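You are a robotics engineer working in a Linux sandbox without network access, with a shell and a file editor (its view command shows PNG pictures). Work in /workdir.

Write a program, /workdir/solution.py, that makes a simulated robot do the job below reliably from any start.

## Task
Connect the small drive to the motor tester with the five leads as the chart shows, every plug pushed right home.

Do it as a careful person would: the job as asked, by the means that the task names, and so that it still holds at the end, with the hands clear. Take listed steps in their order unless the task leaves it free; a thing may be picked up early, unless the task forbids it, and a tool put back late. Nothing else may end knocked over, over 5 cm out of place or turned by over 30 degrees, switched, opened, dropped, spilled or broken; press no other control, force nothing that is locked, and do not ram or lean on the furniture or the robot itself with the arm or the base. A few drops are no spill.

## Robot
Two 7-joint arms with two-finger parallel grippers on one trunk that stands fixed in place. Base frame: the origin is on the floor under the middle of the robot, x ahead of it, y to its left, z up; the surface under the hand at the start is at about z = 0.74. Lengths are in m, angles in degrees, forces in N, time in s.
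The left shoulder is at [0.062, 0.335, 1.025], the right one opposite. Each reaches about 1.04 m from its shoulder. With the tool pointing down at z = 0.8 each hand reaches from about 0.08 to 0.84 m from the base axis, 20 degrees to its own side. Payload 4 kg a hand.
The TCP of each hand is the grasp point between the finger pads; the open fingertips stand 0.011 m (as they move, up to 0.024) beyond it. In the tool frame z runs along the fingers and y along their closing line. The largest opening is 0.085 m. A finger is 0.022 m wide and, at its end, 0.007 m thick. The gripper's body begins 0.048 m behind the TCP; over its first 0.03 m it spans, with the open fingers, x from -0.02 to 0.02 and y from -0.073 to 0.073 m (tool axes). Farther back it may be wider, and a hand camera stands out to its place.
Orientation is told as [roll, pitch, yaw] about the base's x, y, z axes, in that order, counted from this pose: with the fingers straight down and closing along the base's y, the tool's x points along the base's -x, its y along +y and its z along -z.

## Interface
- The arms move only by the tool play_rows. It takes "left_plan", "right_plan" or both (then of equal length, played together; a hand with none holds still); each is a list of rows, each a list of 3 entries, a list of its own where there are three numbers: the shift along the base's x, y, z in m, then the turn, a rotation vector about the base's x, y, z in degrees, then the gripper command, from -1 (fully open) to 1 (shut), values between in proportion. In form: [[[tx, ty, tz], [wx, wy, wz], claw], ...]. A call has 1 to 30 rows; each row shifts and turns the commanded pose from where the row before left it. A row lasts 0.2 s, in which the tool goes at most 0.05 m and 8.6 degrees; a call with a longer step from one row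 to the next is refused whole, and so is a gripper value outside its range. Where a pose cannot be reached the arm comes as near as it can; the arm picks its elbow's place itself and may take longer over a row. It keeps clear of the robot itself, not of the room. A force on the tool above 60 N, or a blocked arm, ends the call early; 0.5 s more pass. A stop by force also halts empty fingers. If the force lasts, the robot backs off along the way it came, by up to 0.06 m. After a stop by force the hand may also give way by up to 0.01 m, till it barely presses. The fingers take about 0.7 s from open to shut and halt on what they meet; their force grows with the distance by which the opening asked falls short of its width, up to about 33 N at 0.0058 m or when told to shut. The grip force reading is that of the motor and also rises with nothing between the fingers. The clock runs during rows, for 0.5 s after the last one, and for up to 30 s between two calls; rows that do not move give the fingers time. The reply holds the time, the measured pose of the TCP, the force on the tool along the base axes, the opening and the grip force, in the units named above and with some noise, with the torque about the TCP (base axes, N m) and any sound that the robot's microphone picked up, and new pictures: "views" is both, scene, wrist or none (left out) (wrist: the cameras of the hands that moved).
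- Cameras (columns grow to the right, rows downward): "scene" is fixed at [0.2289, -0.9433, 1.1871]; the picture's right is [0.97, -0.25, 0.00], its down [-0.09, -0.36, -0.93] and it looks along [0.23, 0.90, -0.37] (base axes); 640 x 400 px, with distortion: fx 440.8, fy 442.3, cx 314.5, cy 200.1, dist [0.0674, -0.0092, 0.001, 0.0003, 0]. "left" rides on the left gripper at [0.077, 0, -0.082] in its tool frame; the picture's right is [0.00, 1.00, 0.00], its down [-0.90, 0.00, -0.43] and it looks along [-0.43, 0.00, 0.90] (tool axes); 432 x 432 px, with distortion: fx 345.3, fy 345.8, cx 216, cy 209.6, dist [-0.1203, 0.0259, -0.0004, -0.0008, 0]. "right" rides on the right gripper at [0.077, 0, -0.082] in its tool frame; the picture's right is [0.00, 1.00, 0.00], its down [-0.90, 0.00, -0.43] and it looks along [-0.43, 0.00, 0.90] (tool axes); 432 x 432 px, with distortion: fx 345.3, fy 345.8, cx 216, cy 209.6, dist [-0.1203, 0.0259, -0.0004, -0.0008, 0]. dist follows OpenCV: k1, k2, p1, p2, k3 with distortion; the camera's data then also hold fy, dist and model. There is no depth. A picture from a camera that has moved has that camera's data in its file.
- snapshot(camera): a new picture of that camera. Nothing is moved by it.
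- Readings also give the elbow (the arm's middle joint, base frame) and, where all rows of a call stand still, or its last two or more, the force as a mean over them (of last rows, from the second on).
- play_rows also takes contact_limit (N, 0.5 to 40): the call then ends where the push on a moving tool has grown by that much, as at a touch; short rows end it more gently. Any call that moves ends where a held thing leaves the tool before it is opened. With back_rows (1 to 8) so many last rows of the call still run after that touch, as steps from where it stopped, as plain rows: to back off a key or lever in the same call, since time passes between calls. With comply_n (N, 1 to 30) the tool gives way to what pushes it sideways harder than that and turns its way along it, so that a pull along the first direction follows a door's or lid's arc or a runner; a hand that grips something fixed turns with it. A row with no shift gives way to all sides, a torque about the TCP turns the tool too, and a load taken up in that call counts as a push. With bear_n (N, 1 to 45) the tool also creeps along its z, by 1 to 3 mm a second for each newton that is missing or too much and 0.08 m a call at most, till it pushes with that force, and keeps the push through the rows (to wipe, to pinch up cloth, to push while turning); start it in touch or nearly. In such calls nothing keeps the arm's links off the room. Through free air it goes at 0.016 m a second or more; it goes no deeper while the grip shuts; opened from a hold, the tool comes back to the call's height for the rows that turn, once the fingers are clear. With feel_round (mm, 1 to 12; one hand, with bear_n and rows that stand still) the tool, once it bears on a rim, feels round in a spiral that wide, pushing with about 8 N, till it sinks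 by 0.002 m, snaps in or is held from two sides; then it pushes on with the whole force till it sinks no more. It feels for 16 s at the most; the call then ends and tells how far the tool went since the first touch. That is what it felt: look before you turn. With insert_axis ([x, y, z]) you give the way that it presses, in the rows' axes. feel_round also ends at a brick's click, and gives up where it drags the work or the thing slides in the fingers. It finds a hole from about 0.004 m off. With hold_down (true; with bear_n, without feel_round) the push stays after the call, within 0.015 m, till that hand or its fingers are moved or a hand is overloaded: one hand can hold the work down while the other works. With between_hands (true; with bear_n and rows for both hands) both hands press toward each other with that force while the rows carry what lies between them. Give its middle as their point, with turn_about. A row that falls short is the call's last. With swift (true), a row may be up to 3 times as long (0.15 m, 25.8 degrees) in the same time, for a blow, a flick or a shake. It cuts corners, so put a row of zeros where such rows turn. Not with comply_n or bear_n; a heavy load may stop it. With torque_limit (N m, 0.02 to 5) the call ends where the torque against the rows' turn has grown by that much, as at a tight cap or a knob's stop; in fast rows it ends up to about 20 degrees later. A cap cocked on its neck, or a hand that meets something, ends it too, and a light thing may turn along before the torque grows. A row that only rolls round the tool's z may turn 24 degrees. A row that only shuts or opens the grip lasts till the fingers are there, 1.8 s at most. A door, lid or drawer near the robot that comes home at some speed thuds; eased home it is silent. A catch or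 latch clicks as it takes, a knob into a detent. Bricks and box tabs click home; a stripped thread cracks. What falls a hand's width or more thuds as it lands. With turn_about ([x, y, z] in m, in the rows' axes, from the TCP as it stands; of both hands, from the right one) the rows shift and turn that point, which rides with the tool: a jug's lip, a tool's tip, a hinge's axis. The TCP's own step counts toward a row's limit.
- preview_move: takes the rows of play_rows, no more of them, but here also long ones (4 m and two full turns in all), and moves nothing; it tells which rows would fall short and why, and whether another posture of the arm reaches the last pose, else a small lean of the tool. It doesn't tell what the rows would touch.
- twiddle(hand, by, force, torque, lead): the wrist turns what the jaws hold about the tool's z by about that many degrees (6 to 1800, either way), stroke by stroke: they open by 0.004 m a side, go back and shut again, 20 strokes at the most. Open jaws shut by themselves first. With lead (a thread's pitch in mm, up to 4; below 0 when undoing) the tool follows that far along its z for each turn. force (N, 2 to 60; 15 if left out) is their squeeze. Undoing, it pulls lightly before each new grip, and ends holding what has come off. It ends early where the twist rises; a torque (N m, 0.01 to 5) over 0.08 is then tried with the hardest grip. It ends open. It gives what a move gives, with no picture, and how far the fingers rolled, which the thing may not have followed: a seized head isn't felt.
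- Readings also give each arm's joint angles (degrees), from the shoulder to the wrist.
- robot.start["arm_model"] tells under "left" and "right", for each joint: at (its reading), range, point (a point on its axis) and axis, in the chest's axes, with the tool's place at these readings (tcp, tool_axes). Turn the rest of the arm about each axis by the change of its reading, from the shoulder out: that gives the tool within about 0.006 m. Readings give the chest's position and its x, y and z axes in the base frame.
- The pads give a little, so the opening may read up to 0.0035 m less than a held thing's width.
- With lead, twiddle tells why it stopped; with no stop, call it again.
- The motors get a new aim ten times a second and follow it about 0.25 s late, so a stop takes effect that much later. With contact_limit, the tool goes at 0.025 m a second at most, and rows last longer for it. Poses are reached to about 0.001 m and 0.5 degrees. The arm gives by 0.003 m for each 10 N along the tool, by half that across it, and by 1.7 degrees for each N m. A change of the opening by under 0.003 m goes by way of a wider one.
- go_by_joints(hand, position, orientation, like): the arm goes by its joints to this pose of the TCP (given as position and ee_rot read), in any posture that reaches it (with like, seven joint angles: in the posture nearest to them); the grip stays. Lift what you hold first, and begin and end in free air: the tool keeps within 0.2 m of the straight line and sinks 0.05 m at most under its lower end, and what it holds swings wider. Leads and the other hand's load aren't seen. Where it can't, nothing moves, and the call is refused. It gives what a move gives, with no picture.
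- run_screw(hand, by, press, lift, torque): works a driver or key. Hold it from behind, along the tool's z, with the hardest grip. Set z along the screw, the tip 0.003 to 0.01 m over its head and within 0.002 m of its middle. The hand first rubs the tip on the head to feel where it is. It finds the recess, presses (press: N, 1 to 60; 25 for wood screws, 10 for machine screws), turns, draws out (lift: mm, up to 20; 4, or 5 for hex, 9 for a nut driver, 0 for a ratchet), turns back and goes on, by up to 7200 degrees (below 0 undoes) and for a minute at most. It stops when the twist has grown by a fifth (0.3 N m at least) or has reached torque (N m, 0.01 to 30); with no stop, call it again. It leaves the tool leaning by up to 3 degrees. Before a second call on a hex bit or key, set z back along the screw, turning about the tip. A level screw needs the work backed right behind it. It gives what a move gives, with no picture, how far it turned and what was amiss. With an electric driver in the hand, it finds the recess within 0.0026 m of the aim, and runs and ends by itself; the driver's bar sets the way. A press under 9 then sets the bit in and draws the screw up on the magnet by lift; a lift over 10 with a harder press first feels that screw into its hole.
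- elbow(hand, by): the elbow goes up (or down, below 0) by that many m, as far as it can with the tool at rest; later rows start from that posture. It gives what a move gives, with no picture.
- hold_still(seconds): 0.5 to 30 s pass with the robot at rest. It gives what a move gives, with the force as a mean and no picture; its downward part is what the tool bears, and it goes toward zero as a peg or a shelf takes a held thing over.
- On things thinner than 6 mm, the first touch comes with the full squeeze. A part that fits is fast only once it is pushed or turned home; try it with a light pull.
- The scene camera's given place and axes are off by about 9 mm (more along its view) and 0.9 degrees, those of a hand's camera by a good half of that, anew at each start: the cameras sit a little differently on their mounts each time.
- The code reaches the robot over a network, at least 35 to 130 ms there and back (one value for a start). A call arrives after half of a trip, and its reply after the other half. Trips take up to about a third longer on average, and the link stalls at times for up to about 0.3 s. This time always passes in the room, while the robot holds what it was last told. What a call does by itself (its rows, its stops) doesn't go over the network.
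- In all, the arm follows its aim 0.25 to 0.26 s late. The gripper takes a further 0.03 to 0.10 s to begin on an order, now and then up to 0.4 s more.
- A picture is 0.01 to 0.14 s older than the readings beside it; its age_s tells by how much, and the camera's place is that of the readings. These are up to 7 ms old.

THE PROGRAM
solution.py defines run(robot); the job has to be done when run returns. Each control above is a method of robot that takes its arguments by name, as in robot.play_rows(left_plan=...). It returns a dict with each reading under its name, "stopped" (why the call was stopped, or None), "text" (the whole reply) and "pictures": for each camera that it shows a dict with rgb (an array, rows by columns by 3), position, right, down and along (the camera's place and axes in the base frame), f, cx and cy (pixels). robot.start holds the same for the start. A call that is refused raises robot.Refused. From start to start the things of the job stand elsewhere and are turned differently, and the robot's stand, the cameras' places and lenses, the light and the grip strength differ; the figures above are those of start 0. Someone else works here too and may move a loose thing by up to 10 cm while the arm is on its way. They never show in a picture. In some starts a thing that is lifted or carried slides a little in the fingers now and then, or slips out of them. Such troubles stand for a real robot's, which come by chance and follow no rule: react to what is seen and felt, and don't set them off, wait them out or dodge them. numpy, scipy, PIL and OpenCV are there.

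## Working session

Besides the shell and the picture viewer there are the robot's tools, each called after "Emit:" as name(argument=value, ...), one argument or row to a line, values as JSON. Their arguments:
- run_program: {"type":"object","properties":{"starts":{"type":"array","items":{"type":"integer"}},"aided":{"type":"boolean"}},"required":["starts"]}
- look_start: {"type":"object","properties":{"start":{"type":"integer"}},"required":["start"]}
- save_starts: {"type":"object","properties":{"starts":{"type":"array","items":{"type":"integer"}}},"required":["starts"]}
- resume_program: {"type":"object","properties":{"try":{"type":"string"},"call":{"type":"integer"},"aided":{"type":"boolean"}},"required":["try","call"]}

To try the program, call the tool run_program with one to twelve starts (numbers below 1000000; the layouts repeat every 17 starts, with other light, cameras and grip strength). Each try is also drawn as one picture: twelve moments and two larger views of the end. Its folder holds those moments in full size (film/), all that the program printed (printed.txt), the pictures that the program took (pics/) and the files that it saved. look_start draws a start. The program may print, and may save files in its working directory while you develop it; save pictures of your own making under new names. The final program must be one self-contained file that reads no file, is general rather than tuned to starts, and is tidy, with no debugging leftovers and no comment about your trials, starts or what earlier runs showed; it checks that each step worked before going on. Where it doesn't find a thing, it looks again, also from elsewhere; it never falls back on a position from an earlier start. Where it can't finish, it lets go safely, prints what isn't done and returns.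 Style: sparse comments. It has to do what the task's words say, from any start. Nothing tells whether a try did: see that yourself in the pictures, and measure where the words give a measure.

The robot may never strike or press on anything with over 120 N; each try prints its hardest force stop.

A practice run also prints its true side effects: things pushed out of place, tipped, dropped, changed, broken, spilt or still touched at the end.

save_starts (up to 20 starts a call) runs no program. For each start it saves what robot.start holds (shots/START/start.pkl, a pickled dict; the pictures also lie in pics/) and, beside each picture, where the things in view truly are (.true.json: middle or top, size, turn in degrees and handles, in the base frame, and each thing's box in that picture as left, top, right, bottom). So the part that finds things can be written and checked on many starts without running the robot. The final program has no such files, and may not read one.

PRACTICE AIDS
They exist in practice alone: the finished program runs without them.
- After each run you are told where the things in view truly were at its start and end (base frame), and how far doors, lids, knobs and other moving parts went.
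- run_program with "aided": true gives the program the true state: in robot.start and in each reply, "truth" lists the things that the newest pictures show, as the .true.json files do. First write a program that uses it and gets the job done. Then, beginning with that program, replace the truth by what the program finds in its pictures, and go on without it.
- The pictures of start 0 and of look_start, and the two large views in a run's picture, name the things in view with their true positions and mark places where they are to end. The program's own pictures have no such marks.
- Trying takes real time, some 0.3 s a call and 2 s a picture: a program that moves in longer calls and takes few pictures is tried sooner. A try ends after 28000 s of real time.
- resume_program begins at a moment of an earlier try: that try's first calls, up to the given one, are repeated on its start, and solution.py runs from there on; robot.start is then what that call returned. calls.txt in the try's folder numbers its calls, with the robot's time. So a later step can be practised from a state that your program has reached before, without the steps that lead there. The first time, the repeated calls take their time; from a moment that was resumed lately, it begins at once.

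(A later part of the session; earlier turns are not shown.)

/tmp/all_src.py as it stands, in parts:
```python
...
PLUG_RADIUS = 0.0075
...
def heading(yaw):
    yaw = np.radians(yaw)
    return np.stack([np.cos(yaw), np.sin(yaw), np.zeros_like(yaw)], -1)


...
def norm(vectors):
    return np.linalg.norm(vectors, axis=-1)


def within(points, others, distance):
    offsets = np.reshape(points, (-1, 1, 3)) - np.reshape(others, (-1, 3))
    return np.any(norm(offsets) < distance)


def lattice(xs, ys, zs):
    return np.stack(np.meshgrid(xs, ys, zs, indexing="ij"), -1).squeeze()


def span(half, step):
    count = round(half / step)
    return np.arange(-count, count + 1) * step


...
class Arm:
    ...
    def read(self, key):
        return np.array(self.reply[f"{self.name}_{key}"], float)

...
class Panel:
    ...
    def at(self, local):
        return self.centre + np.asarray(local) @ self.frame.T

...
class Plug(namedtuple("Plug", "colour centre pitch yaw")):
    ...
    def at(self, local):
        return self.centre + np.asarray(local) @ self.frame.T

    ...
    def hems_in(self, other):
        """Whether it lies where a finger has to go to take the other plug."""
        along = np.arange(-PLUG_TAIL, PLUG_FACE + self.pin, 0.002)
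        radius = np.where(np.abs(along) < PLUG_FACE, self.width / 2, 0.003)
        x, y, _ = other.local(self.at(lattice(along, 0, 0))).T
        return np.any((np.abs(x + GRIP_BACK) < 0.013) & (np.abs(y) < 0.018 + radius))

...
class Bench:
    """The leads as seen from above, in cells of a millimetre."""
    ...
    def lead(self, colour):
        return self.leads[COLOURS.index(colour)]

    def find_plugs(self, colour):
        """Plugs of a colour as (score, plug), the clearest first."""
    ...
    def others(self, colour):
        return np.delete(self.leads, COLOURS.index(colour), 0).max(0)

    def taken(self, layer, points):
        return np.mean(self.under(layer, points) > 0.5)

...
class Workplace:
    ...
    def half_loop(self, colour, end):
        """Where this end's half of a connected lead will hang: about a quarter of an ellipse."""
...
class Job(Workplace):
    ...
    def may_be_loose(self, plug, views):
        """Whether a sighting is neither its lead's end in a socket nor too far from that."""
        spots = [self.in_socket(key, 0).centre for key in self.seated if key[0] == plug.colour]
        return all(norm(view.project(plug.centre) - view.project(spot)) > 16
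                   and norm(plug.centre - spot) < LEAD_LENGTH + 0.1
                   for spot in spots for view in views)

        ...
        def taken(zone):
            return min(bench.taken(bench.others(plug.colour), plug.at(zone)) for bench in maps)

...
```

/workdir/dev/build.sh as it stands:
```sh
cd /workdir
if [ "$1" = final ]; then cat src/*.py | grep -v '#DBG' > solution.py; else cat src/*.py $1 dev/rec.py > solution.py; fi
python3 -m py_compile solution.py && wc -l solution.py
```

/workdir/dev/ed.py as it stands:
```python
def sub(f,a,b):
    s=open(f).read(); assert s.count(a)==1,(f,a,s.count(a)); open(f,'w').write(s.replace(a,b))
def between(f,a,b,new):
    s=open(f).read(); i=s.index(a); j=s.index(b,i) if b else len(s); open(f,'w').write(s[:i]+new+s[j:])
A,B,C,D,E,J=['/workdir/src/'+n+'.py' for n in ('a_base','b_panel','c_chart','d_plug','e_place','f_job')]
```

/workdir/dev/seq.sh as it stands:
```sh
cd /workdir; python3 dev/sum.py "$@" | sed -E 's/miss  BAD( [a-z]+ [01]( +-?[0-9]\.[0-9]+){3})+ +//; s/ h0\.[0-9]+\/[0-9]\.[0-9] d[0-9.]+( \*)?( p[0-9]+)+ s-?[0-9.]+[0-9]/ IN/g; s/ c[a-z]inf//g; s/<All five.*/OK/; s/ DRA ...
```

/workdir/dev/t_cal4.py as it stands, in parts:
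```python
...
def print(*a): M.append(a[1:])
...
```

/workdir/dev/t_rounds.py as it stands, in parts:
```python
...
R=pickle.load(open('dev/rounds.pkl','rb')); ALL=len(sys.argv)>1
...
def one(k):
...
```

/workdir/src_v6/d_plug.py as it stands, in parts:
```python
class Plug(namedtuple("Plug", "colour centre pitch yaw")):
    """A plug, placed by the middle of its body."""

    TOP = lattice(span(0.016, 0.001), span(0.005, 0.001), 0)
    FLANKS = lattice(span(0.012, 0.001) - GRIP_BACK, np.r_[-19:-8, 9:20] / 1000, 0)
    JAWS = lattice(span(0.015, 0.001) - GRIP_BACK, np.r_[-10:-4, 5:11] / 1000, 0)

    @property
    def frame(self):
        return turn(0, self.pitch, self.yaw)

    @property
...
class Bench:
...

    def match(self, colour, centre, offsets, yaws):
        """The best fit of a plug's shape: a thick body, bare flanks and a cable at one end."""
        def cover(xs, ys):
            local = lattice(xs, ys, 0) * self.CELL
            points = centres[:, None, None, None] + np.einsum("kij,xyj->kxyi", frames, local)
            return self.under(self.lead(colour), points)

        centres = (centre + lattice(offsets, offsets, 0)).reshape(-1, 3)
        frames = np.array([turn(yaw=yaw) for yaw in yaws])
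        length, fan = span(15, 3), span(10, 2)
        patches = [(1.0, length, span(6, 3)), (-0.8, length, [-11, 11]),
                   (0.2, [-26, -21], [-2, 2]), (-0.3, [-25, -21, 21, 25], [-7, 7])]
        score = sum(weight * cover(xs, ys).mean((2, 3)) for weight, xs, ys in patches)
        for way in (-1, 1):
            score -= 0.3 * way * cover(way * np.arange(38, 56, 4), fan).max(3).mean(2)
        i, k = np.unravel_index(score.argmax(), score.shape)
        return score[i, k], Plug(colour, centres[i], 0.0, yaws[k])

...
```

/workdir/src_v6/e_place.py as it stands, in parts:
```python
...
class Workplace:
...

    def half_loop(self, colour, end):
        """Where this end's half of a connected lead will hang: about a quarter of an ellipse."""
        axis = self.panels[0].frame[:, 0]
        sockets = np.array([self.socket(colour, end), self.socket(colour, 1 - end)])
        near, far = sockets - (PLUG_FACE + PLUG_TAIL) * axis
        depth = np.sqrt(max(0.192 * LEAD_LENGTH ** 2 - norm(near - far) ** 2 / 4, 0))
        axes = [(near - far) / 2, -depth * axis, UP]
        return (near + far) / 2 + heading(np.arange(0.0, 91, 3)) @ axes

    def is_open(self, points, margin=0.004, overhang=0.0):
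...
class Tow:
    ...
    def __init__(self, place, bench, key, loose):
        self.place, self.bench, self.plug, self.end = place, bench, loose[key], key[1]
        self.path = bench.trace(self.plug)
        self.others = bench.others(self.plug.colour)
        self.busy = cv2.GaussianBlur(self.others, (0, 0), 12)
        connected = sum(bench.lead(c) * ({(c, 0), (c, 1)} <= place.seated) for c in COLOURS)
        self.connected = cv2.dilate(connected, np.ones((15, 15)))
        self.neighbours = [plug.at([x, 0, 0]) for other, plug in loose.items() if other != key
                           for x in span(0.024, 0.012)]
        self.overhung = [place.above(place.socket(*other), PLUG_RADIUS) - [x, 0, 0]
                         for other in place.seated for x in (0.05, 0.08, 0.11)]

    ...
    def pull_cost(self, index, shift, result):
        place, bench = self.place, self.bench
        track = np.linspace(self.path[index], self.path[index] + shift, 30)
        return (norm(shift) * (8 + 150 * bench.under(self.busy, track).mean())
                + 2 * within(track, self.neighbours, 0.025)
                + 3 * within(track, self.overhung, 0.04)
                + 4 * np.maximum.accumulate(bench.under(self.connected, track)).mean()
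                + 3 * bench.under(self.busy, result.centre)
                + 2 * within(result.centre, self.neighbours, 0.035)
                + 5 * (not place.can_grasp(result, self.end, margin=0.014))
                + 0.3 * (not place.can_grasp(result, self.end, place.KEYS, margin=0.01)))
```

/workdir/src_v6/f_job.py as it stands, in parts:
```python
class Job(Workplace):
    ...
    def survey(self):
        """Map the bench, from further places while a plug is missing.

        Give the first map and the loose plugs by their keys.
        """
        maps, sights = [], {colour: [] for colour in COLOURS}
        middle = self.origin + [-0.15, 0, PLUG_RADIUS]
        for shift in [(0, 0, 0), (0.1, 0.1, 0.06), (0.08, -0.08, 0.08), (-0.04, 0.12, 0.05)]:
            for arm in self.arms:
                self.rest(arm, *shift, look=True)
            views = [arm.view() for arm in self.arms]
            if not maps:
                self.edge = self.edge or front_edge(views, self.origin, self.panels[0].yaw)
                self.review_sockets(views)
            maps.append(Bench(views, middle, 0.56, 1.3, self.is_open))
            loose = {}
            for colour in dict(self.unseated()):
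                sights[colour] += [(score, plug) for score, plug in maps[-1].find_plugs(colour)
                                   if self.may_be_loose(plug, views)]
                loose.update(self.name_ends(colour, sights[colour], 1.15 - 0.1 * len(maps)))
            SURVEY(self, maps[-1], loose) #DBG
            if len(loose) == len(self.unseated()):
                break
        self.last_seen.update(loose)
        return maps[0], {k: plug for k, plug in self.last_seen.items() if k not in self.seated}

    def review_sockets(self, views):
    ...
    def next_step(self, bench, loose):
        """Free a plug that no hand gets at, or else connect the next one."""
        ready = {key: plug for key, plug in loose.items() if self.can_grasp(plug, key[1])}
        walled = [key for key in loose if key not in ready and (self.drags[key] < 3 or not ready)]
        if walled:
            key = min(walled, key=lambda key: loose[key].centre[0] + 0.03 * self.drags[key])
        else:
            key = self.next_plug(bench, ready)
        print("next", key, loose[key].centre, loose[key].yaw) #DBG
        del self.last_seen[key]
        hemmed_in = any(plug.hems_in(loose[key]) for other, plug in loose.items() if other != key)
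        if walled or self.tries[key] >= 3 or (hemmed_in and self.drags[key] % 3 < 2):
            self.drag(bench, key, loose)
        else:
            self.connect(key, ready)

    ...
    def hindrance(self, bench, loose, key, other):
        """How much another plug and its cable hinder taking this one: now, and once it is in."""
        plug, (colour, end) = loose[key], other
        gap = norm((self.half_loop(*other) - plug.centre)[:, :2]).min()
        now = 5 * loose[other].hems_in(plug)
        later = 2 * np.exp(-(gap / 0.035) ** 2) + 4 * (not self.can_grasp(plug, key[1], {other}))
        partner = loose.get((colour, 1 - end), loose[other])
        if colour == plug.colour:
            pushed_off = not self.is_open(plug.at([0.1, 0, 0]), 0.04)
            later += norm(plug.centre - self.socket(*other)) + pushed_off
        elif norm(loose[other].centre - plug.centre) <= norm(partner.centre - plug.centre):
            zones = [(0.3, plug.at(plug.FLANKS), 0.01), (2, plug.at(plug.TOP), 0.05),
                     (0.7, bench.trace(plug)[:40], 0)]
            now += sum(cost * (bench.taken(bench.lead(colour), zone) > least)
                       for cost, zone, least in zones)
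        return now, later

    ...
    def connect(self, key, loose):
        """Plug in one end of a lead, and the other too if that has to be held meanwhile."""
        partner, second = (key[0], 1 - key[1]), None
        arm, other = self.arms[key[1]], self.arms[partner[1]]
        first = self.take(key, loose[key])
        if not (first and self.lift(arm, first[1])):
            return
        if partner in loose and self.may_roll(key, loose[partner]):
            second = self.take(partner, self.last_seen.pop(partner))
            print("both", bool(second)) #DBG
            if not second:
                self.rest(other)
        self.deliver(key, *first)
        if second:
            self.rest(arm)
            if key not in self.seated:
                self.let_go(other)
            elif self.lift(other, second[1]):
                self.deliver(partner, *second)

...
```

```bash
cd /workdir && cat src/a_base.py; cat dev/t_rounds.py; cat dev/mk_rounds.py
```

```text
"""Wire the drive to the motor tester with the five leads, as the chart shows.

Lengths are in m and angles in degrees. A hand's frame has x ahead, y to the
left and z up when its fingers point down; a plug's x runs towards its tip.
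"""
import itertools
from collections import Counter, namedtuple
from functools import cache

import cv2
import numpy as np
from scipy.ndimage import median_filter
from scipy.optimize import least_squares
from scipy.spatial.transform import Rotation

UP = np.array([0.0, 0.0, 1.0])
BENCH_Z = 0.74

FINGERTIP = 0.0245
FULL_OPENING = 0.085
WRIST_GIVE = 0.0004
CAMERA = np.array([-0.077, 0.0, 0.082])
CAMERA_TILT = 25.6

SOCKET_PITCH = 0.045
SOCKET_HEIGHT = 0.057
SOCKET_RADIUS = 0.0107

PLUG_RADIUS = 0.0075
PLUG_FACE = 0.017
PLUG_TAIL = 0.029
CABLE = 0.005
LEAD_LENGTH = 0.5
GRIP_BACK = 0.004
TRAVEL_HEIGHT = 0.14
CLEAR_HEIGHT = 0.3
PATIENCE = 24

# Log ratios red/green and blue/green, against a neutral surface.
HUES = {"red": (1.1, -0.06), "yellow": (0.2, -0.85), "green": (-0.9, -0.4), "blue": (-0.76, 0.5)}
COLOURS = [*HUES, "white"]
BOXES = ["tester", "drive"]


class Stuck(Exception):
    """The job cannot go on."""


def turn(roll=0.0, pitch=0.0, yaw=0.0):
    return Rotation.from_euler("xyz", [roll, pitch, yaw], degrees=True).as_matrix()


def heading(yaw):
    yaw = np.radians(yaw)
    return np.stack([np.cos(yaw), np.sin(yaw), np.zeros_like(yaw)], -1)


def wrap(angle):
    return (angle + 180) % 360 - 180


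def norm(vectors):
    return np.linalg.norm(vectors, axis=-1)


def within(points, others, distance):
    offsets = np.reshape(points, (-1, 1, 3)) - np.reshape(others, (-1, 3))
    return np.any(norm(offsets) < distance)


def lattice(xs, ys, zs):
    return np.stack(np.meshgrid(xs, ys, zs, indexing="ij"), -1).squeeze()


def span(half, step):
    count = round(half / step)
    return np.arange(-count, count + 1) * step


def look_up(image, pixels):
    """Bilinear samples of an image at pixels of any shape; 0 outside it."""
    flat = pixels.reshape(-1, 2).astype(np.float32)
    rows = np.pad(flat, ((0, -len(flat) % 1024), (0, 0))).reshape(-1, 1024, 2)
    values = cv2.remap(image, rows, None, cv2.INTER_LINEAR)
    values = values.reshape(-1, *image.shape[2:])[:len(flat)]
    return values.reshape(pixels.shape[:-1] + image.shape[2:])


class View:
    """A hand camera's picture, corrected for how the camera sits on its mount."""

    def __init__(self, picture, mount, tint=0.0):
        axes = Rotation.from_matrix(np.transpose([picture[k] for k in ("right", "down", "along")]))
        self.picture, self.tint = picture, tint
        self.rgb = np.ascontiguousarray(picture["rgb"])
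        self.eye = picture["position"] + axes.apply(mount[:3])
        self.axes = (axes * Rotation.from_rotvec(mount[3:])).as_matrix()

    def grey(self):
        return cv2.cvtColor(self.rgb, cv2.COLOR_RGB2GRAY).astype(np.float32)

    def tones(self):
        """Per pixel: the two log colour ratios and the log brightness."""
        red, green, blue = np.moveaxis(np.log(self.rgb + np.float32(8)), -1, 0)
        return (np.dstack([red - green, blue - green, green]) - self.tint).astype(np.float32)

    def project(self, points):
        lens = self.picture
        k1, k2, p1, p2, k3 = lens["dist"]
        local = (points - self.eye) @ self.axes
        depth = np.maximum(local[..., 2], 1e-3)
        x, y = np.clip(local[..., 0] / depth, -3, 3), np.clip(local[..., 1] / depth, -3, 3)
        r2 = x * x + y * y
        gain = 1 + r2 * (k1 + r2 * (k2 + r2 * k3))
        u = x * gain + 2 * p1 * x * y + p2 * (r2 + 2 * x * x)
        v = y * gain + 2 * p2 * x * y + p1 * (r2 + 2 * y * y)
        return np.stack([u * lens["f"] + lens["cx"], v * lens["fy"] + lens["cy"]], -1)

    def contains(self, pixels):
        """Whether the pixels lie in the picture and clear of the open fingers."""
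        lens = self.picture
        rays = (pixels - [lens["cx"], lens["cy"]]) / lens["f"]
        fingers = (rays[..., 1] > 0.09) & (np.abs(rays[..., 0]) > 0.3 + 0.2 * rays[..., 1])
        return ((pixels > 1) & (pixels < np.array(self.rgb.shape[1::-1]) - 2)).all(-1) & ~fingers


class Arm:
    """One arm. Its poses are (position, pitch, yaw) of the TCP."""

    ELBOW_OUT = np.array([-25, 25, -65, 88, 22, 85, 140])

    def __init__(self, robot, name):
        self.robot, self.name = robot, name
        self.side = 1 if name == "left" else -1
        self.reply = robot.start
        self.yaw = self.read("ee_rot")[2]
        self.opening = FULL_OPENING
        self.mount = np.zeros(6)
        self.tint = 0.0
        model = robot.start["arm_model"][name]
        _, shoulder, _, elbow, _, wrist, _ = np.array(model["point"])
        self.shoulder = robot.start["chest position"] + shoulder
        self.hand_length = norm(model["tcp"] - wrist)
        upper, fore = norm(elbow - shoulder), norm(wrist - elbow)
        bends = np.radians([model["range"][3][1] - 1, 20])
        self.reach = np.sqrt(upper ** 2 + fore ** 2 + 2 * upper * fore * np.cos(bends))

    def read(self, key):
        return np.array(self.reply[f"{self.name}_{key}"], float)

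    @property
    def position(self):
        return self.read("position")

    @property
    def frame(self):
        return turn(*self.read("ee_rot"))

    def reaches(self, position, pitch, yaw):
        wrist = position + self.hand_length * turn(0, pitch, yaw)[:, 2]
        distance = norm(wrist - self.shoulder)
        return (distance > self.reach[0]) & (distance < self.reach[1])

    def wound(self, yaw, position):
        """The same heading, counted the way round that the wrist can turn there."""
        x, y, _ = position - self.shoulder
        middle = np.degrees(np.arctan2(y, x)) + self.side * 155
        return middle + wrap(yaw - middle)

    def play(self, steps, opening=None, rest=0, look=False, **options):
        if opening is not None:
            self.opening = opening
        claw = 1 - 2 * self.opening / FULL_OPENING
        steps = steps + [(np.zeros(3), np.zeros(3))] * (rest or 2 * look)
        rows = [[shift.tolist(), spin.tolist(), claw] for shift, spin in steps]
        while rows:
            plan, rows = rows[:30], rows[30:]
            if look and not rows:
                options["views"] = "wrist"
            self.reply = self.robot.play_rows(**{f"{self.name}_plan": plan}, **options)
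            if self.reply["stopped"] or "out of reach" in self.reply["text"]:
                break
        self.yaw += wrap(self.read("ee_rot")[2] - self.yaw)
        return not rows and not self.reply["stopped"]

    def move(self, *poses, step=0.04, **options):
        """Go through the poses in straight lines; tell whether the last was reached."""
        position, angles = self.position, np.append(self.read("ee_rot")[:2], self.yaw)
        steps = []
        for goal, pitch, yaw in poses:
            change = np.array([0, pitch, yaw]) - angles
            count = int(max(norm(goal - position) / step, np.abs(change).sum() / 8.4)) + 1
            frames = Rotation.from_euler(
                "xyz", np.linspace(angles, angles + change, count + 1), degrees=True)
            spins = (frames[1:] * frames[:-1].inv()).as_rotvec(degrees=True)
            steps += [((goal - position) / count, spin) for spin in spins]
            position, angles = goal, angles + change
        self.yaw = (self.yaw + angles[2]) / 2
        done = self.play(steps, **options)
        askew = np.abs(wrap(self.read("ee_rot") - angles)).max()
        return done and norm(self.position - position) < 0.008 and askew < 3

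    def shift(self, by, step=0.02, **options):
        count = int(norm(by) / step) + 1
        return self.play([(by / count, np.zeros(3))] * count, **options)

    def grip(self, opening, **options):
        self.play([], opening, rest=2, **options)
        return self.read("width")

    def view(self):
        pictures = self.reply.get("pictures") or {}
        if self.name not in pictures:
            pictures = self.robot.snapshot(camera=self.name)["pictures"]
        self.reply = {**self.reply, "pictures": {}}
        return View(pictures[self.name], self.mount, self.tint)

    def look_at(self, target, distance, pitch, yaw, above=0.0):
        """Take a picture with the target so many degrees from its middle towards the fingers."""
        ray = turn(0, -CAMERA_TILT - above, 0) @ -UP
        position = target - turn(0, pitch, yaw) @ (CAMERA + distance * ray)
        self.move((position, pitch, yaw), opening=FULL_OPENING, rest=4, look=True)
        return self.view()

    def relax(self):
        """Bring the elbow up and out again where the posture has drifted."""
        if np.abs(self.read("joint angles") - self.ELBOW_OUT)[:5].max() < 50:
            return
        try:
            self.reply = self.robot.go_by_joints(
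                hand=self.name, position=self.position.tolist(),
                orientation=self.read("ee_rot").tolist(), like=self.ELBOW_OUT.tolist())
        except self.robot.Refused:
            pass


exec(open('/workdir/dev/prep.py').read())
from multiprocessing import Pool
W=[dict(red=0,yellow=1,blue=2,green=3,white=4),dict(green=0,blue=1,red=2,yellow=3,white=4)]
R=pickle.load(open('dev/rounds.pkl','rb')); ALL=len(sys.argv)>1
class RB: start=pickle.load(open(sorted(glob.glob('shots/*/start.pkl'))[0],'rb'))
def SURVEY(job,b,loose): job.fresh=dict(loose); job.n+=1
def one(k):
    cv2.setNumThreads(1); run,P,rounds=R[k]; out=[]; tot=Counter()
    if run.endswith('021_start122'): rounds=rounds[:19]
    job=Job(RB); job.panels=[Panel(*p) for p in P]; job.edge=0.314; job.wiring=W
    job.rest=lambda *a,**k:0; job.review_sockets=lambda v:0
    for n,r in enumerate(rounds):
        if not (ALL or r['odd'] or rounds[min(n+1,len(rounds)-1)]['odd']): continue
        V=[[View(dict(p,rgb=cv2.imdecode(p['rgb'],1)),m,t) for p,m,t in ps] for ps in r['views']]
        job.seated=r['seated']; job.n=0
        for e,arm in enumerate(job.arms): arm.view=lambda e=e:V[job.n if job.n<len(V) else 0][e]
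        b,loose=job.survey(); s=''
        for key in job.unseated():
            c=key[0]; need=2-sum(k[0]==c for k in job.seated); T=list(r['truth'][c])
            if len(T)<need:
                for seq in (rounds[n::-1],rounds[n:]):
                    T+=next((q['truth'][c] for q in seq if len(q['truth'][c])>=max(1,2-sum(k[0]==c for k in q['seated']))),[])
            p=loose.get(key); res='none' if p is None else ('ok' if within(p.centre,T,0.025) else 'FALSE')+('' if key in job.fresh else '-old')
            tot[res]+=1
            if res!='ok': s+=f' {c[0]}{key[1]}:{res}'
        if s: out.append(f'{n}{s}')
    return run,out,tot
if __name__=='__main__':
    tot=Counter()
    with Pool(2) as pool:
        for run,out,t in pool.imap(one,range(len(R))):
            tot+=t
            if out: print(run[5:],' | '.join(out),flush=True)
    print(tot)
exec(open('/workdir/dev/prep.py').read())
from multiprocessing import Pool
W=[dict(red=0,yellow=1,blue=2,green=3,white=4),dict(green=0,blue=1,red=2,yellow=3,white=4)]
def one(run):
    cv2.setNumThreads(1)
    log=load(run); C=recal(run,log); cal={h:(m,panel_tint(pn,vs)) for h,(pn,m,vs) in C.items()}
    P=[C['left'][0],C['right'][0]]
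    L=open(run+'/moves.txt').read().split('\n'); snaps=[]; passes=[]; rounds=[]; odd=False; seated=set()
    for l in L:
        if ' snapshot ' in l: snaps.append(int(l.split()[0]))
        if l.startswith('>>> SURVEY'):
            passes.append(snaps[-2:]); odd|='missing []' not in l or 'BAD' in l
        if l.startswith('>>> next'): rounds.append((passes,odd)); passes=[]; odd=False
    out=[]
    for passes,odd in rounds:
        T={c:[] for c in COLOURS}
        for i in sum(passes,[]):
            for t in log[i][2].get('truth') or []:
                if t['name'].endswith(' plug'):
                    c=t['name'].split()[0]; p=np.array(t['centre']); s=[e for e in (0,1) if norm(P[e].sockets[W[e][c]]-p)<0.02]
                    if s: seated.add((c,s[0]))
                    elif not within(p,T[c],0.01): T[c].append(p)
        V=[[(dict(p,rgb=cv2.imencode('.png',p['rgb'])[1]),*cal[h]) for i in ps for h,p in log[i][2]['pictures'].items()] for ps in passes]
        out.append(dict(views=V,odd=odd,seated=set(seated),truth=T))
    return run,[(p.centre,p.yaw) for p in P],out
if __name__=='__main__':
    with Pool(2) as pool: R=pool.map(one,sorted(glob.glob('runs/02[0-3]_*')))
    pickle.dump(R,open('dev/rounds.pkl','wb')); print(sum(len(r[2]) for r in R),sum(x['odd'] for r in R for x in r[2]))
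```

```bash
cd /workdir && sh dev/seq.sh runs/023_start123; sh dev/seq.sh runs/023_start140; cat dev/maps.py; python3 dev/maps.py 023_start123:0,1,2,3,4,5
```

```text
== runs/023_start123 | 1 blue0~1.0 | 2 blue1~1.0 | 3 red0~3.0 | 4 green1~0.5 | 5 red1 IN | 6 red0 w0.05/0.00 IN | 8 yellow0 IN | 12 yellow1 IN | 15 green0 <inspect: nothing> | 18 white0 <both True> IN IN | 21 green0 <inspect: nothing> | 24 green0 <inspect: nothing> | 27 green0~8.5 | 30 green0 <inspect: nothing> | 33 green0 <inspect: nothing> | 36 green0 <inspect: nothing> | 39 green0~6.5 | 41 green0 <inspect: nothing> | 43 green0 <inspect: nothing> | 45 green0 <inspect: nothing> | 47 green0~5.2 | 48 green1 IN | 49 green0 h0.72/12.0 d6.6 * p4 p7 p12 s-2.1 | 50 blue1 IN | 51 blue0 IN.......... OK | 

== runs/023_start140 | 1 blue0~1.2 | 2 blue1~1.2 | 3 red0~3.0 | 4 green1~0.6 | 5 red1 IN | 6 red0 w0.02/0.00 IN | 9 blue0 w0.19/0.00 IN | 13 blue1 IN | 16 green0 <inspect: nothing> | 20 yellow0 IN | 23 green0 <inspect: nothing> | 26 green0 <inspect: nothing> | 29 green0~6.5 | 31 yellow1 IN | 32 green1 IN | 33 green0 IN | 34 white0 <both True> h0.86/4.4 d2.6 d11.5 * p5 p9 s-0.4 IN.......... OK | 
import sys,cv2,numpy as np
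sys.path.insert(0,'/workdir/dev')
from lib import *
ims=[]
for a in sys.argv[1:]:
    run,ns=a.split(':')
    for n in ns.split(','):
        im=cv2.imread(f'runs/{run}/map{int(n):02d}.png')[...,::-1]
        ims.append(tag(im[70:470,150:-150],f'{run} {n}'))
tile(ims,3,sc=0.5)[ WARN:0@0.024] global loadsave.cpp:275 findDecoder imread_('runs/023_start123/map00.png'): can't open/read file: check file path/integrity
Traceback (most recent call last):
  File "/workdir/dev/maps.py", line 8, in <module>
    im=cv2.imread(f'runs/{run}/map{int(n):02d}.png')[...,::-1]
       ~~~~~~~~~~~~~~~~~~~~~~~~~~~~~~~~~~~~~~~~~~~~~^^^^^^^^^^
TypeError: 'NoneType' object is not subscriptable
```

View /tmp/a.png

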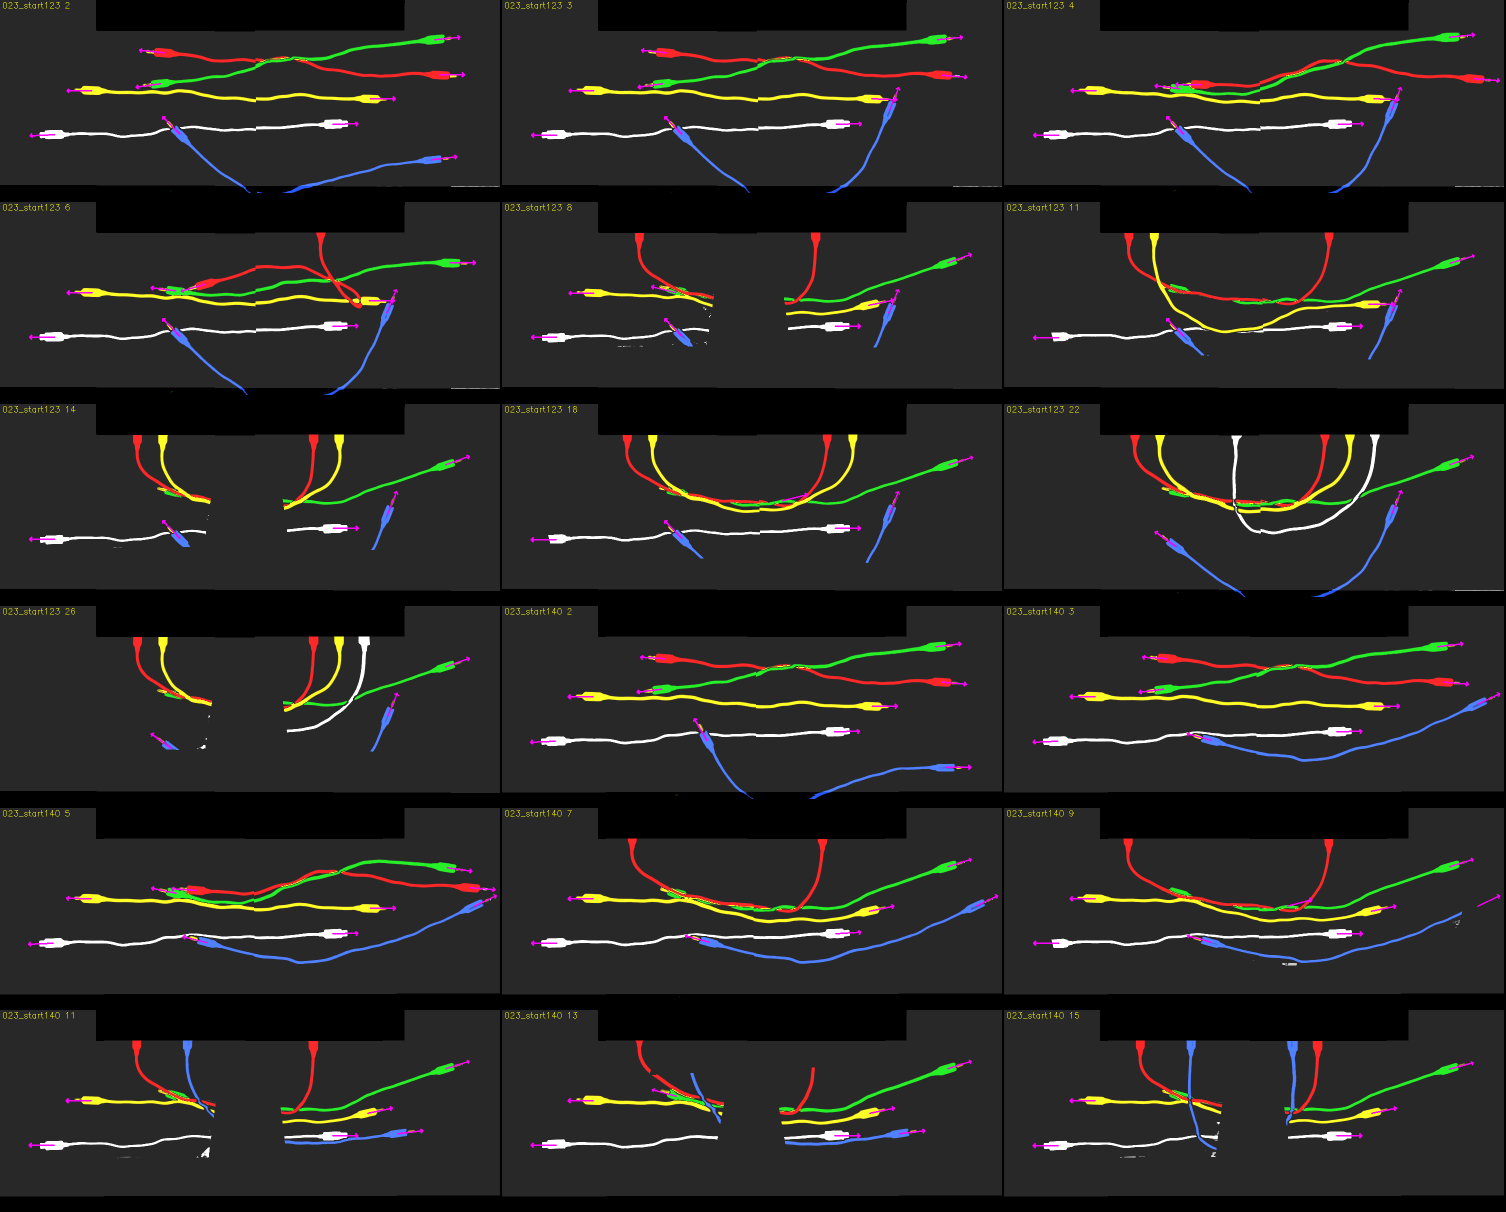

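```bash
cd /workdir && cat > /tmp/e.py <<'EOF'
exec(open('dev/ed.py').read())
sub(D,'''    TOP = lattice(''','''    SPINE = lattice(np.arange(-0.024, 0.04, 0.012), 0, 0)
    TOP = lattice(''')
sub(E,'''        self.neighbours = [plug.at([x, 0, 0]) for other, plug in loose.items() if other != key
                           for x in span(0.024, 0.012)]
''','''        self.neighbours = [plug.at(plug.SPINE) for other, plug in loose.items() if other != key]
''')
sub(E,'''                + 2 * within(result.centre, self.neighbours, 0.035)
''','''                + sum(within(result.at(result.SPINE), self.neighbours, gap) for gap in (0.02, 0.035))
''')
sub(E,'''    def half_loop(self, colour, end):
        """Where this end's half of a connected lead will hang: about a quarter of an ellipse."""
''','''    def will_cover(self, colour, end, plug):
        """How likely this half of a connected lead, a quarter of an ellipse, lies on a plug."""
''')
sub(E,'''        return (near + far) / 2 + heading(np.arange(0.0, 91, 3)) @ axes
''','''        loop = (near + far) / 2 + heading(np.arange(0.0, 91, 3)) @ axes
        return np.exp(-(norm((loop - plug.centre)[:, :2]).min() / 0.035) ** 2)
''')
sub(J,'''        gap = norm((self.half_loop(*other) - plug.centre)[:, :2]).min()
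''','')
sub(J,'''2 * np.exp(-(gap / 0.035) ** 2) + 4''','''2 * self.will_cover(*other, plug) + 4''')
sub(J,'''        del self.last_seen[key]
        hemmed_in = any(plug.hems_in(loose[key]) for other, plug in loose.items() if other != key)
        if walled or self.tries[key] >= 3 or (hemmed_in and self.drags[key] % 3 < 2):
''','''        crowded = any(plug.hems_in(loose[key])
                      or (loose[key].hems_in(plug) and self.will_cover(*key, plug) > 0.4)
                      for other, plug in loose.items() if other != key)
        if walled or self.tries[key] >= 3 or (crowded and self.drags[key] % 3 < 2):
''')
sub(J,'self.last_seen.pop(partner)','loose[partner]')
sub(J,'''                sights[colour] += [(score, plug) for score, plug in maps[-1].find_plugs(colour)
                                   if self.may_be_loose(plug, views)]
''','''                found = maps[-1].find_plugs(colour) + [
                    maps[-1].find_again(plug) for plug in known.values() if plug.colour == colour]
                sights[colour] += [sight for sight in found if self.may_be_loose(sight[1], views)]
''')
sub(J,'''        middle = self.origin + [-0.15, 0, PLUG_RADIUS]
''','''        known = {key: plug for key, plug in self.last_seen.items() if key not in self.seated}
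        middle = self.origin + [-0.15, 0, PLUG_RADIUS]
''')
sub(J,'''        self.last_seen.update(loose)
        return maps[0], {k: plug for k, plug in self.last_seen.items() if k not in self.seated}
''','''        self.last_seen = known | loose
        return maps[0], {key: plug for key, plug in known.items() if not self.tries[key]} | loose
''')
sub(D,'''    def match(self, colour''','''    def find_again(self, plug):
        """A plug where it lay before, as (score, plug); what other leads hide counts as seen."""
        score, plug = self.match(plug.colour, plug.centre, span(0.01, 0.002), plug.yaw + span(12, 4))
        hidden = self.taken(self.others(plug.colour), plug.at(plug.TOP))
        return min(score + hidden, 3 * score, 1.2), plug

    def match(self, colour''')
EOF
python3 /tmp/e.py; awk 'length>100 && !/#DBG/ {print FILENAME": "FNR}' src/*.py; sh dev/build.sh; OMP_NUM_THREADS=1 python3 dev/t_rounds.py
```

```text
src/d_plug.py: 177
src/e_place.py: 185
1400 solution.py
020_start117 0 b1:FALSE
021_start134 0 b1:FALSE
022_start123 9 g1:FALSE | 10 g1:FALSE | 11 g1:FALSE | 12 g1:FALSE | 13 g1:FALSE | 14 g1:FALSE | 15 g1:FALSE | 16 g1:FALSE | 17 g1:FALSE | 18 g1:FALSE | 19 g1:FALSE | 20 g1:FALSE | 21 g1:FALSE | 22 g1:FALSE
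023_start123 8 g0:FALSE | 9 g0:FALSE | 10 g0:FALSE | 11 g0:FALSE | 12 g0:FALSE | 13 g0:FALSE | 14 g0:FALSE | 15 g0:FALSE | 16 g0:FALSE | 17 g0:FALSE | 18 g0:FALSE | 19 g0:FALSE | 20 g0:FALSE
Counter({'ok': 387, 'FALSE': 29})
```

```bash
cd /workdir && cat > /tmp/t.py <<'EOF'
exec(open('/workdir/dev/t_rounds.py').read().split("if __name__")[0])
ALL=True
oa=Bench.find_again
def fa(self,plug):
    s,p=oa(self,plug)
    if plug.colour==COL:
        raw=self.match(plug.colour,p.centre,span(0.001,0.001),p.yaw+span(1,1))[0]
        print('   again',plug.centre.round(3),'->',p.centre.round(3),round(p.yaw),'raw',round(raw,2),'hid',round(self.taken(self.others(COL),p.at(p.TOP)),2),'own',round(self.taken(self.lead(COL),p.at(p.TOP)),2),round(s,2),'|',[(round(float(s),2),p.centre[:2].round(3).tolist()) for s,p in self.find_plugs(COL)][:3])
    return s,p
Bench.find_again=fa
def SURVEY(job,b,loose): job.fresh=dict(loose); job.n+=1; print('pass',job.n,{k:p.centre[:2].round(3).tolist() for k,p in loose.items() if k[0]==COL})
COL=sys.argv[2]
k=[i for i,r in enumerate(R) if r[0].endswith(sys.argv[1])][0]
R[k]=(R[k][0],R[k][1],R[k][2][int(sys.argv[3]):int(sys.argv[4])])
print([ [t.round(3).tolist() for t in r['truth'][COL]] for r in R[k][2]])
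print(one(k))
EOF
OMP_NUM_THREADS=1 python3 /tmp/t.py 023_start123 green 4 12 & OMP_NUM_THREADS=1 python3 /tmp/t.py 022_start123 green 6 12 > /tmp/o2; wait; cat /tmp/o2
```

```text
[[[0.393, 0.205, 0.748], [0.443, -0.34, 0.747]], [[0.393, 0.205, 0.748], [0.447, -0.353, 0.747]], [[0.396, 0.207, 0.747], [0.448, -0.344, 0.747]], [[0.396, 0.207, 0.747], [0.448, -0.344, 0.747]], [[0.396, 0.207, 0.747], [0.448, -0.344, 0.747]], [[0.396, 0.207, 0.747], [0.448, -0.344, 0.747]], [[0.396, 0.207, 0.747], [0.448, -0.344, 0.747]], [[0.396, 0.207, 0.747], [0.448, -0.344, 0.747]]]
pass 1 {('green', 0): [0.394, 0.199], ('green', 1): [0.446, -0.337]}
   again [0.394 0.199 0.748] -> [0.394 0.199 0.748] 82 raw 1.5 hid 0.0 own 1.0 1.2 | [(1.5, [0.45, -0.35]), (1.5, [0.394, 0.199])]
   again [ 0.446 -0.337  0.748] -> [ 0.45  -0.347  0.748] -96 raw 1.45 hid 0.0 own 0.99 1.2 | [(1.5, [0.45, -0.35]), (1.5, [0.394, 0.199])]
pass 1 {('green', 0): [0.394, 0.199], ('green', 1): [0.45, -0.35]}
   again [0.394 0.199 0.748] -> [0.392 0.203 0.748] 82 raw 0.95 hid 0.13 own 0.69 1.06 | [(1.5, [0.45, -0.341]), (0.95, [0.392, 0.204]), (0.85, [0.378, -0.012])]
   again [ 0.45  -0.35   0.748] -> [ 0.45  -0.344  0.748] -78 raw 1.43 hid 0.0 own 0.98 1.2 | [(1.5, [0.45, -0.341]), (0.95, [0.392, 0.204]), (0.85, [0.378, -0.012])]
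pass 1 {('green', 0): [0.392, 0.203], ('green', 1): [0.45, -0.341]}
   again [0.392 0.203 0.748] -> [0.39  0.203 0.748] 70 raw 0.6 hid 0.11 own 0.47 0.71 | [(1.5, [0.449, -0.342]), (0.84, [0.378, -0.01]), (0.62, [0.394, 0.199])]
   again [ 0.45  -0.341  0.748] -> [ 0.45  -0.341  0.748] -70 raw 1.5 hid 0.0 own 1.0 1.2 | [(1.5, [0.449, -0.342]), (0.84, [0.378, -0.01]), (0.62, [0.394, 0.199])]
pass 1 {('green', 1): [0.449, -0.342]}
   again [0.392 0.203 0.748] -> [0.394 0.203 0.748] 86 raw 0.35 hid 0.62 own 0.21 0.97 | [(1.5, [0.449, -0.34])]
   again [ 0.45  -0.341  0.748] -> [ 0.45  -0.341  0.748] -70 raw 1.5 hid 0.0 own 1.0 1.2 | [(1.5, [0.449, -0.34])]
pass 2 {('green', 0): [0.394, 0.203], ('green', 1): [0.449, -0.342]}
   again [0.394 0.203 0.748] -> [0.394 0.213 0.748] 74 raw 0.54 hid 0.19 own 0.47 0.71 | [(1.5, [0.45, -0.341]), (0.89, [0.376, -0.004]), (0.86, [0.378, -0.076])]
   again [ 0.449 -0.342  0.748] -> [ 0.449 -0.342  0.748] -72 raw 1.5 hid 0.0 own 1.0 1.2 | [(1.5, [0.45, -0.341]), (0.89, [0.376, -0.004]), (0.86, [0.378, -0.076])]
pass 1 {('green', 1): [0.45, -0.341]}
   again [0.394 0.203 0.748] -> [0.39  0.213 0.748] 74 raw 0.37 hid 0.06 own 0.36 0.41 | [(1.5, [0.449, -0.34])]
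   again [ 0.449 -0.342  0.748] -> [ 0.449 -0.34   0.748] -72 raw 1.5 hid 0.0 own 1.0 1.2 | [(1.5, [0.449, -0.34])]
pass 2 {('green', 1): [0.45, -0.341]}
   again [0.394 0.203 0.748] -> [0.396 0.205 0.748] 82 raw 0.23 hid 0.79 own 0.09 0.65 | [(1.5, [0.45, -0.343])]
   again [ 0.449 -0.342  0.748] -> [ 0.449 -0.34   0.748] -72 raw 1.5 hid 0.0 own 1.0 1.2 | [(1.5, [0.45, -0.343])]
pass 3 {('green', 0): [0.376, -0.004], ('green', 1): [0.45, -0.341]}
   again [ 0.376 -0.004  0.748] -> [ 0.376 -0.004  0.748] -78 raw 0.91 hid 0.13 own 0.53 1.01 | [(1.5, [0.45, -0.341]), (0.89, [0.378, -0.011]), (0.54, [0.395, 0.208])]
   again [ 0.45  -0.341  0.748] -> [ 0.45  -0.341  0.748] -70 raw 1.5 hid 0.0 own 1.0 1.2 | [(1.5, [0.45, -0.341]), (0.89, [0.378, -0.011]), (0.54, [0.395, 0.208])]
pass 1 {('green', 1): [0.45, -0.341]}
   again [ 0.376 -0.004  0.748] -> [ 0.376 -0.014  0.748] -70 raw 0.23 hid 0.0 own 0.27 0.22 | [(1.5, [0.449, -0.34])]
   again [ 0.45  -0.341  0.748] -> [ 0.45  -0.341  0.748] -74 raw 1.5 hid 0.0 own 1.0 1.2 | [(1.5, [0.449, -0.34])]
pass 2 {('green', 0): [0.376, -0.004], ('green', 1): [0.449, -0.34]}
   again [ 0.376 -0.004  0.748] -> [ 0.376 -0.006  0.748] -78 raw 0.92 hid 0.13 own 0.56 1.04 | [(1.5, [0.45, -0.341]), (0.92, [0.377, -0.008]), (0.87, [0.374, -0.088])]
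   again [ 0.449 -0.34   0.748] -> [ 0.449 -0.342  0.748] -74 raw 1.5 hid 0.0 own 1.0 1.2 | [(1.5, [0.45, -0.341]), (0.92, [0.377, -0.008]), (0.87, [0.374, -0.088])]
pass 1 {('green', 1): [0.45, -0.341]}
   again [ 0.376 -0.004  0.748] -> [ 0.376 -0.014  0.748] -70 raw 0.19 hid 0.0 own 0.23 0.18 | [(1.5, [0.45, -0.341])]
   again [ 0.449 -0.34   0.748] -> [ 0.449 -0.34   0.748] -74 raw 1.5 hid 0.0 own 1.0 1.2 | [(1.5, [0.45, -0.341])]
pass 2 {('green', 0): [0.376, -0.006], ('green', 1): [0.45, -0.341]}
   again [ 0.376 -0.006  0.748] -> [ 0.378 -0.01   0.748] -78 raw 0.91 hid 0.08 own 0.58 0.97 | [(1.5, [0.45, -0.342]), (0.91, [0.374, -0.001]), (0.86, [0.373, -0.087])]
   again [ 0.45  -0.341  0.748] -> [ 0.45  -0.341  0.748] -70 raw 1.5 hid 0.0 own 1.0 1.2 | [(1.5, [0.45, -0.342]), (0.91, [0.374, -0.001]), (0.86, [0.373, -0.087])]
pass 1 {('green', 1): [0.45, -0.342]}
   again [ 0.376 -0.006  0.748] -> [ 0.378 -0.016  0.748] -74 raw 0.21 hid 0.0 own 0.23 0.21 | [(1.5, [0.45, -0.341])]
   again [ 0.45  -0.341  0.748] -> [ 0.45  -0.341  0.748] -70 raw 1.5 hid 0.0 own 1.0 1.2 | [(1.5, [0.45, -0.341])]
pass 2 {('green', 0): [0.378, -0.01], ('green', 1): [0.45, -0.342]}
('runs/023_start123', ['4 g0:FALSE', '5 g0:FALSE', '6 g0:FALSE', '7 g0:FALSE'], Counter({'ok': 50, 'FALSE': 4}))
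[[[0.403, 0.235, 0.747], [0.49, -0.321, 0.747]], [[0.389, 0.204, 0.748], [0.494, -0.344, 0.747]], [[0.392, 0.234, 0.747], [0.47, -0.313, 0.747]], [[0.4, 0.152, 0.747], [0.524, -0.398, 0.747]], [[0.4, 0.152, 0.747], [0.524, -0.398, 0.747]], [[0.4, 0.152, 0.747], [0.524, -0.398, 0.747]]]
pass 1 {('green', 0): [0.403, 0.231], ('green', 1): [0.491, -0.319]}
   again [0.403 0.231 0.747] -> [0.393 0.221 0.747] 86 raw 0.77 hid 0.2 own 0.36 0.84 | [(1.5, [0.389, 0.199]), (1.49, [0.496, -0.341]), (0.88, [0.438, -0.097])]
   again [ 0.491 -0.319  0.747] -> [ 0.495 -0.329  0.747] -84 raw 1.29 hid 0.0 own 0.99 1.2 | [(1.5, [0.389, 0.199]), (1.49, [0.496, -0.341]), (0.88, [0.438, -0.097])]
pass 1 {('green', 0): [0.389, 0.199], ('green', 1): [0.496, -0.341]}
   again [0.389 0.199 0.747] -> [0.387 0.209 0.747] 84 raw 1.09 hid 0.03 own 0.86 1.09 | [(1.5, [0.391, 0.23]), (1.5, [0.471, -0.31])]
   again [ 0.496 -0.341  0.747] -> [ 0.486 -0.341  0.747] -72 raw 0.42 hid 0.0 own 0.02 0.36 | [(1.5, [0.391, 0.23]), (1.5, [0.471, -0.31])]
pass 1 {('green', 0): [0.391, 0.23], ('green', 1): [0.471, -0.31]}
   again [0.391 0.23  0.747] -> [0.393 0.22  0.747] 88 raw 0.06 hid 0.0 own 0.0 0.06 | [(1.5, [0.401, 0.147]), (1.21, [0.522, -0.368]), (0.92, [0.475, -0.106])]
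   again [ 0.471 -0.31   0.747] -> [ 0.481 -0.3    0.747] -106 raw 0.23 hid 0.0 own 0.0 0.17 | [(1.5, [0.401, 0.147]), (1.21, [0.522, -0.368]), (0.92, [0.475, -0.106])]
pass 1 {('green', 0): [0.401, 0.147], ('green', 1): [0.522, -0.368]}
   again [0.401 0.147 0.747] -> [0.401 0.145 0.747] 102 raw 1.47 hid 0.0 own 0.99 1.2 | [(1.47, [0.401, 0.144]), (1.21, [0.522, -0.368]), (0.91, [0.476, -0.112])]
   again [ 0.522 -0.368  0.747] -> [ 0.522 -0.368  0.747] -86 raw 1.21 hid 0.0 own 0.85 1.2 | [(1.47, [0.401, 0.144]), (1.21, [0.522, -0.368]), (0.91, [0.476, -0.112])]
pass 1 {('green', 0): [0.401, 0.144], ('green', 1): [0.522, -0.368]}
   again [0.401 0.144 0.747] -> [0.401 0.146 0.747] 104 raw 1.5 hid 0.0 own 1.0 1.2 | [(1.5, [0.401, 0.146]), (1.23, [0.523, -0.371]), (0.92, [0.476, -0.175])]
   again [ 0.522 -0.368  0.747] -> [ 0.522 -0.37   0.747] -86 raw 1.24 hid 0.0 own 0.84 1.2 | [(1.5, [0.401, 0.146]), (1.23, [0.523, -0.371]), (0.92, [0.476, -0.175])]
pass 1 {('green', 0): [0.401, 0.146], ('green', 1): [0.523, -0.371]}
('runs/022_start123', ['3 g1:FALSE', '4 g1:FALSE', '5 g1:FALSE'], Counter({'ok': 55, 'FALSE': 3}))
```

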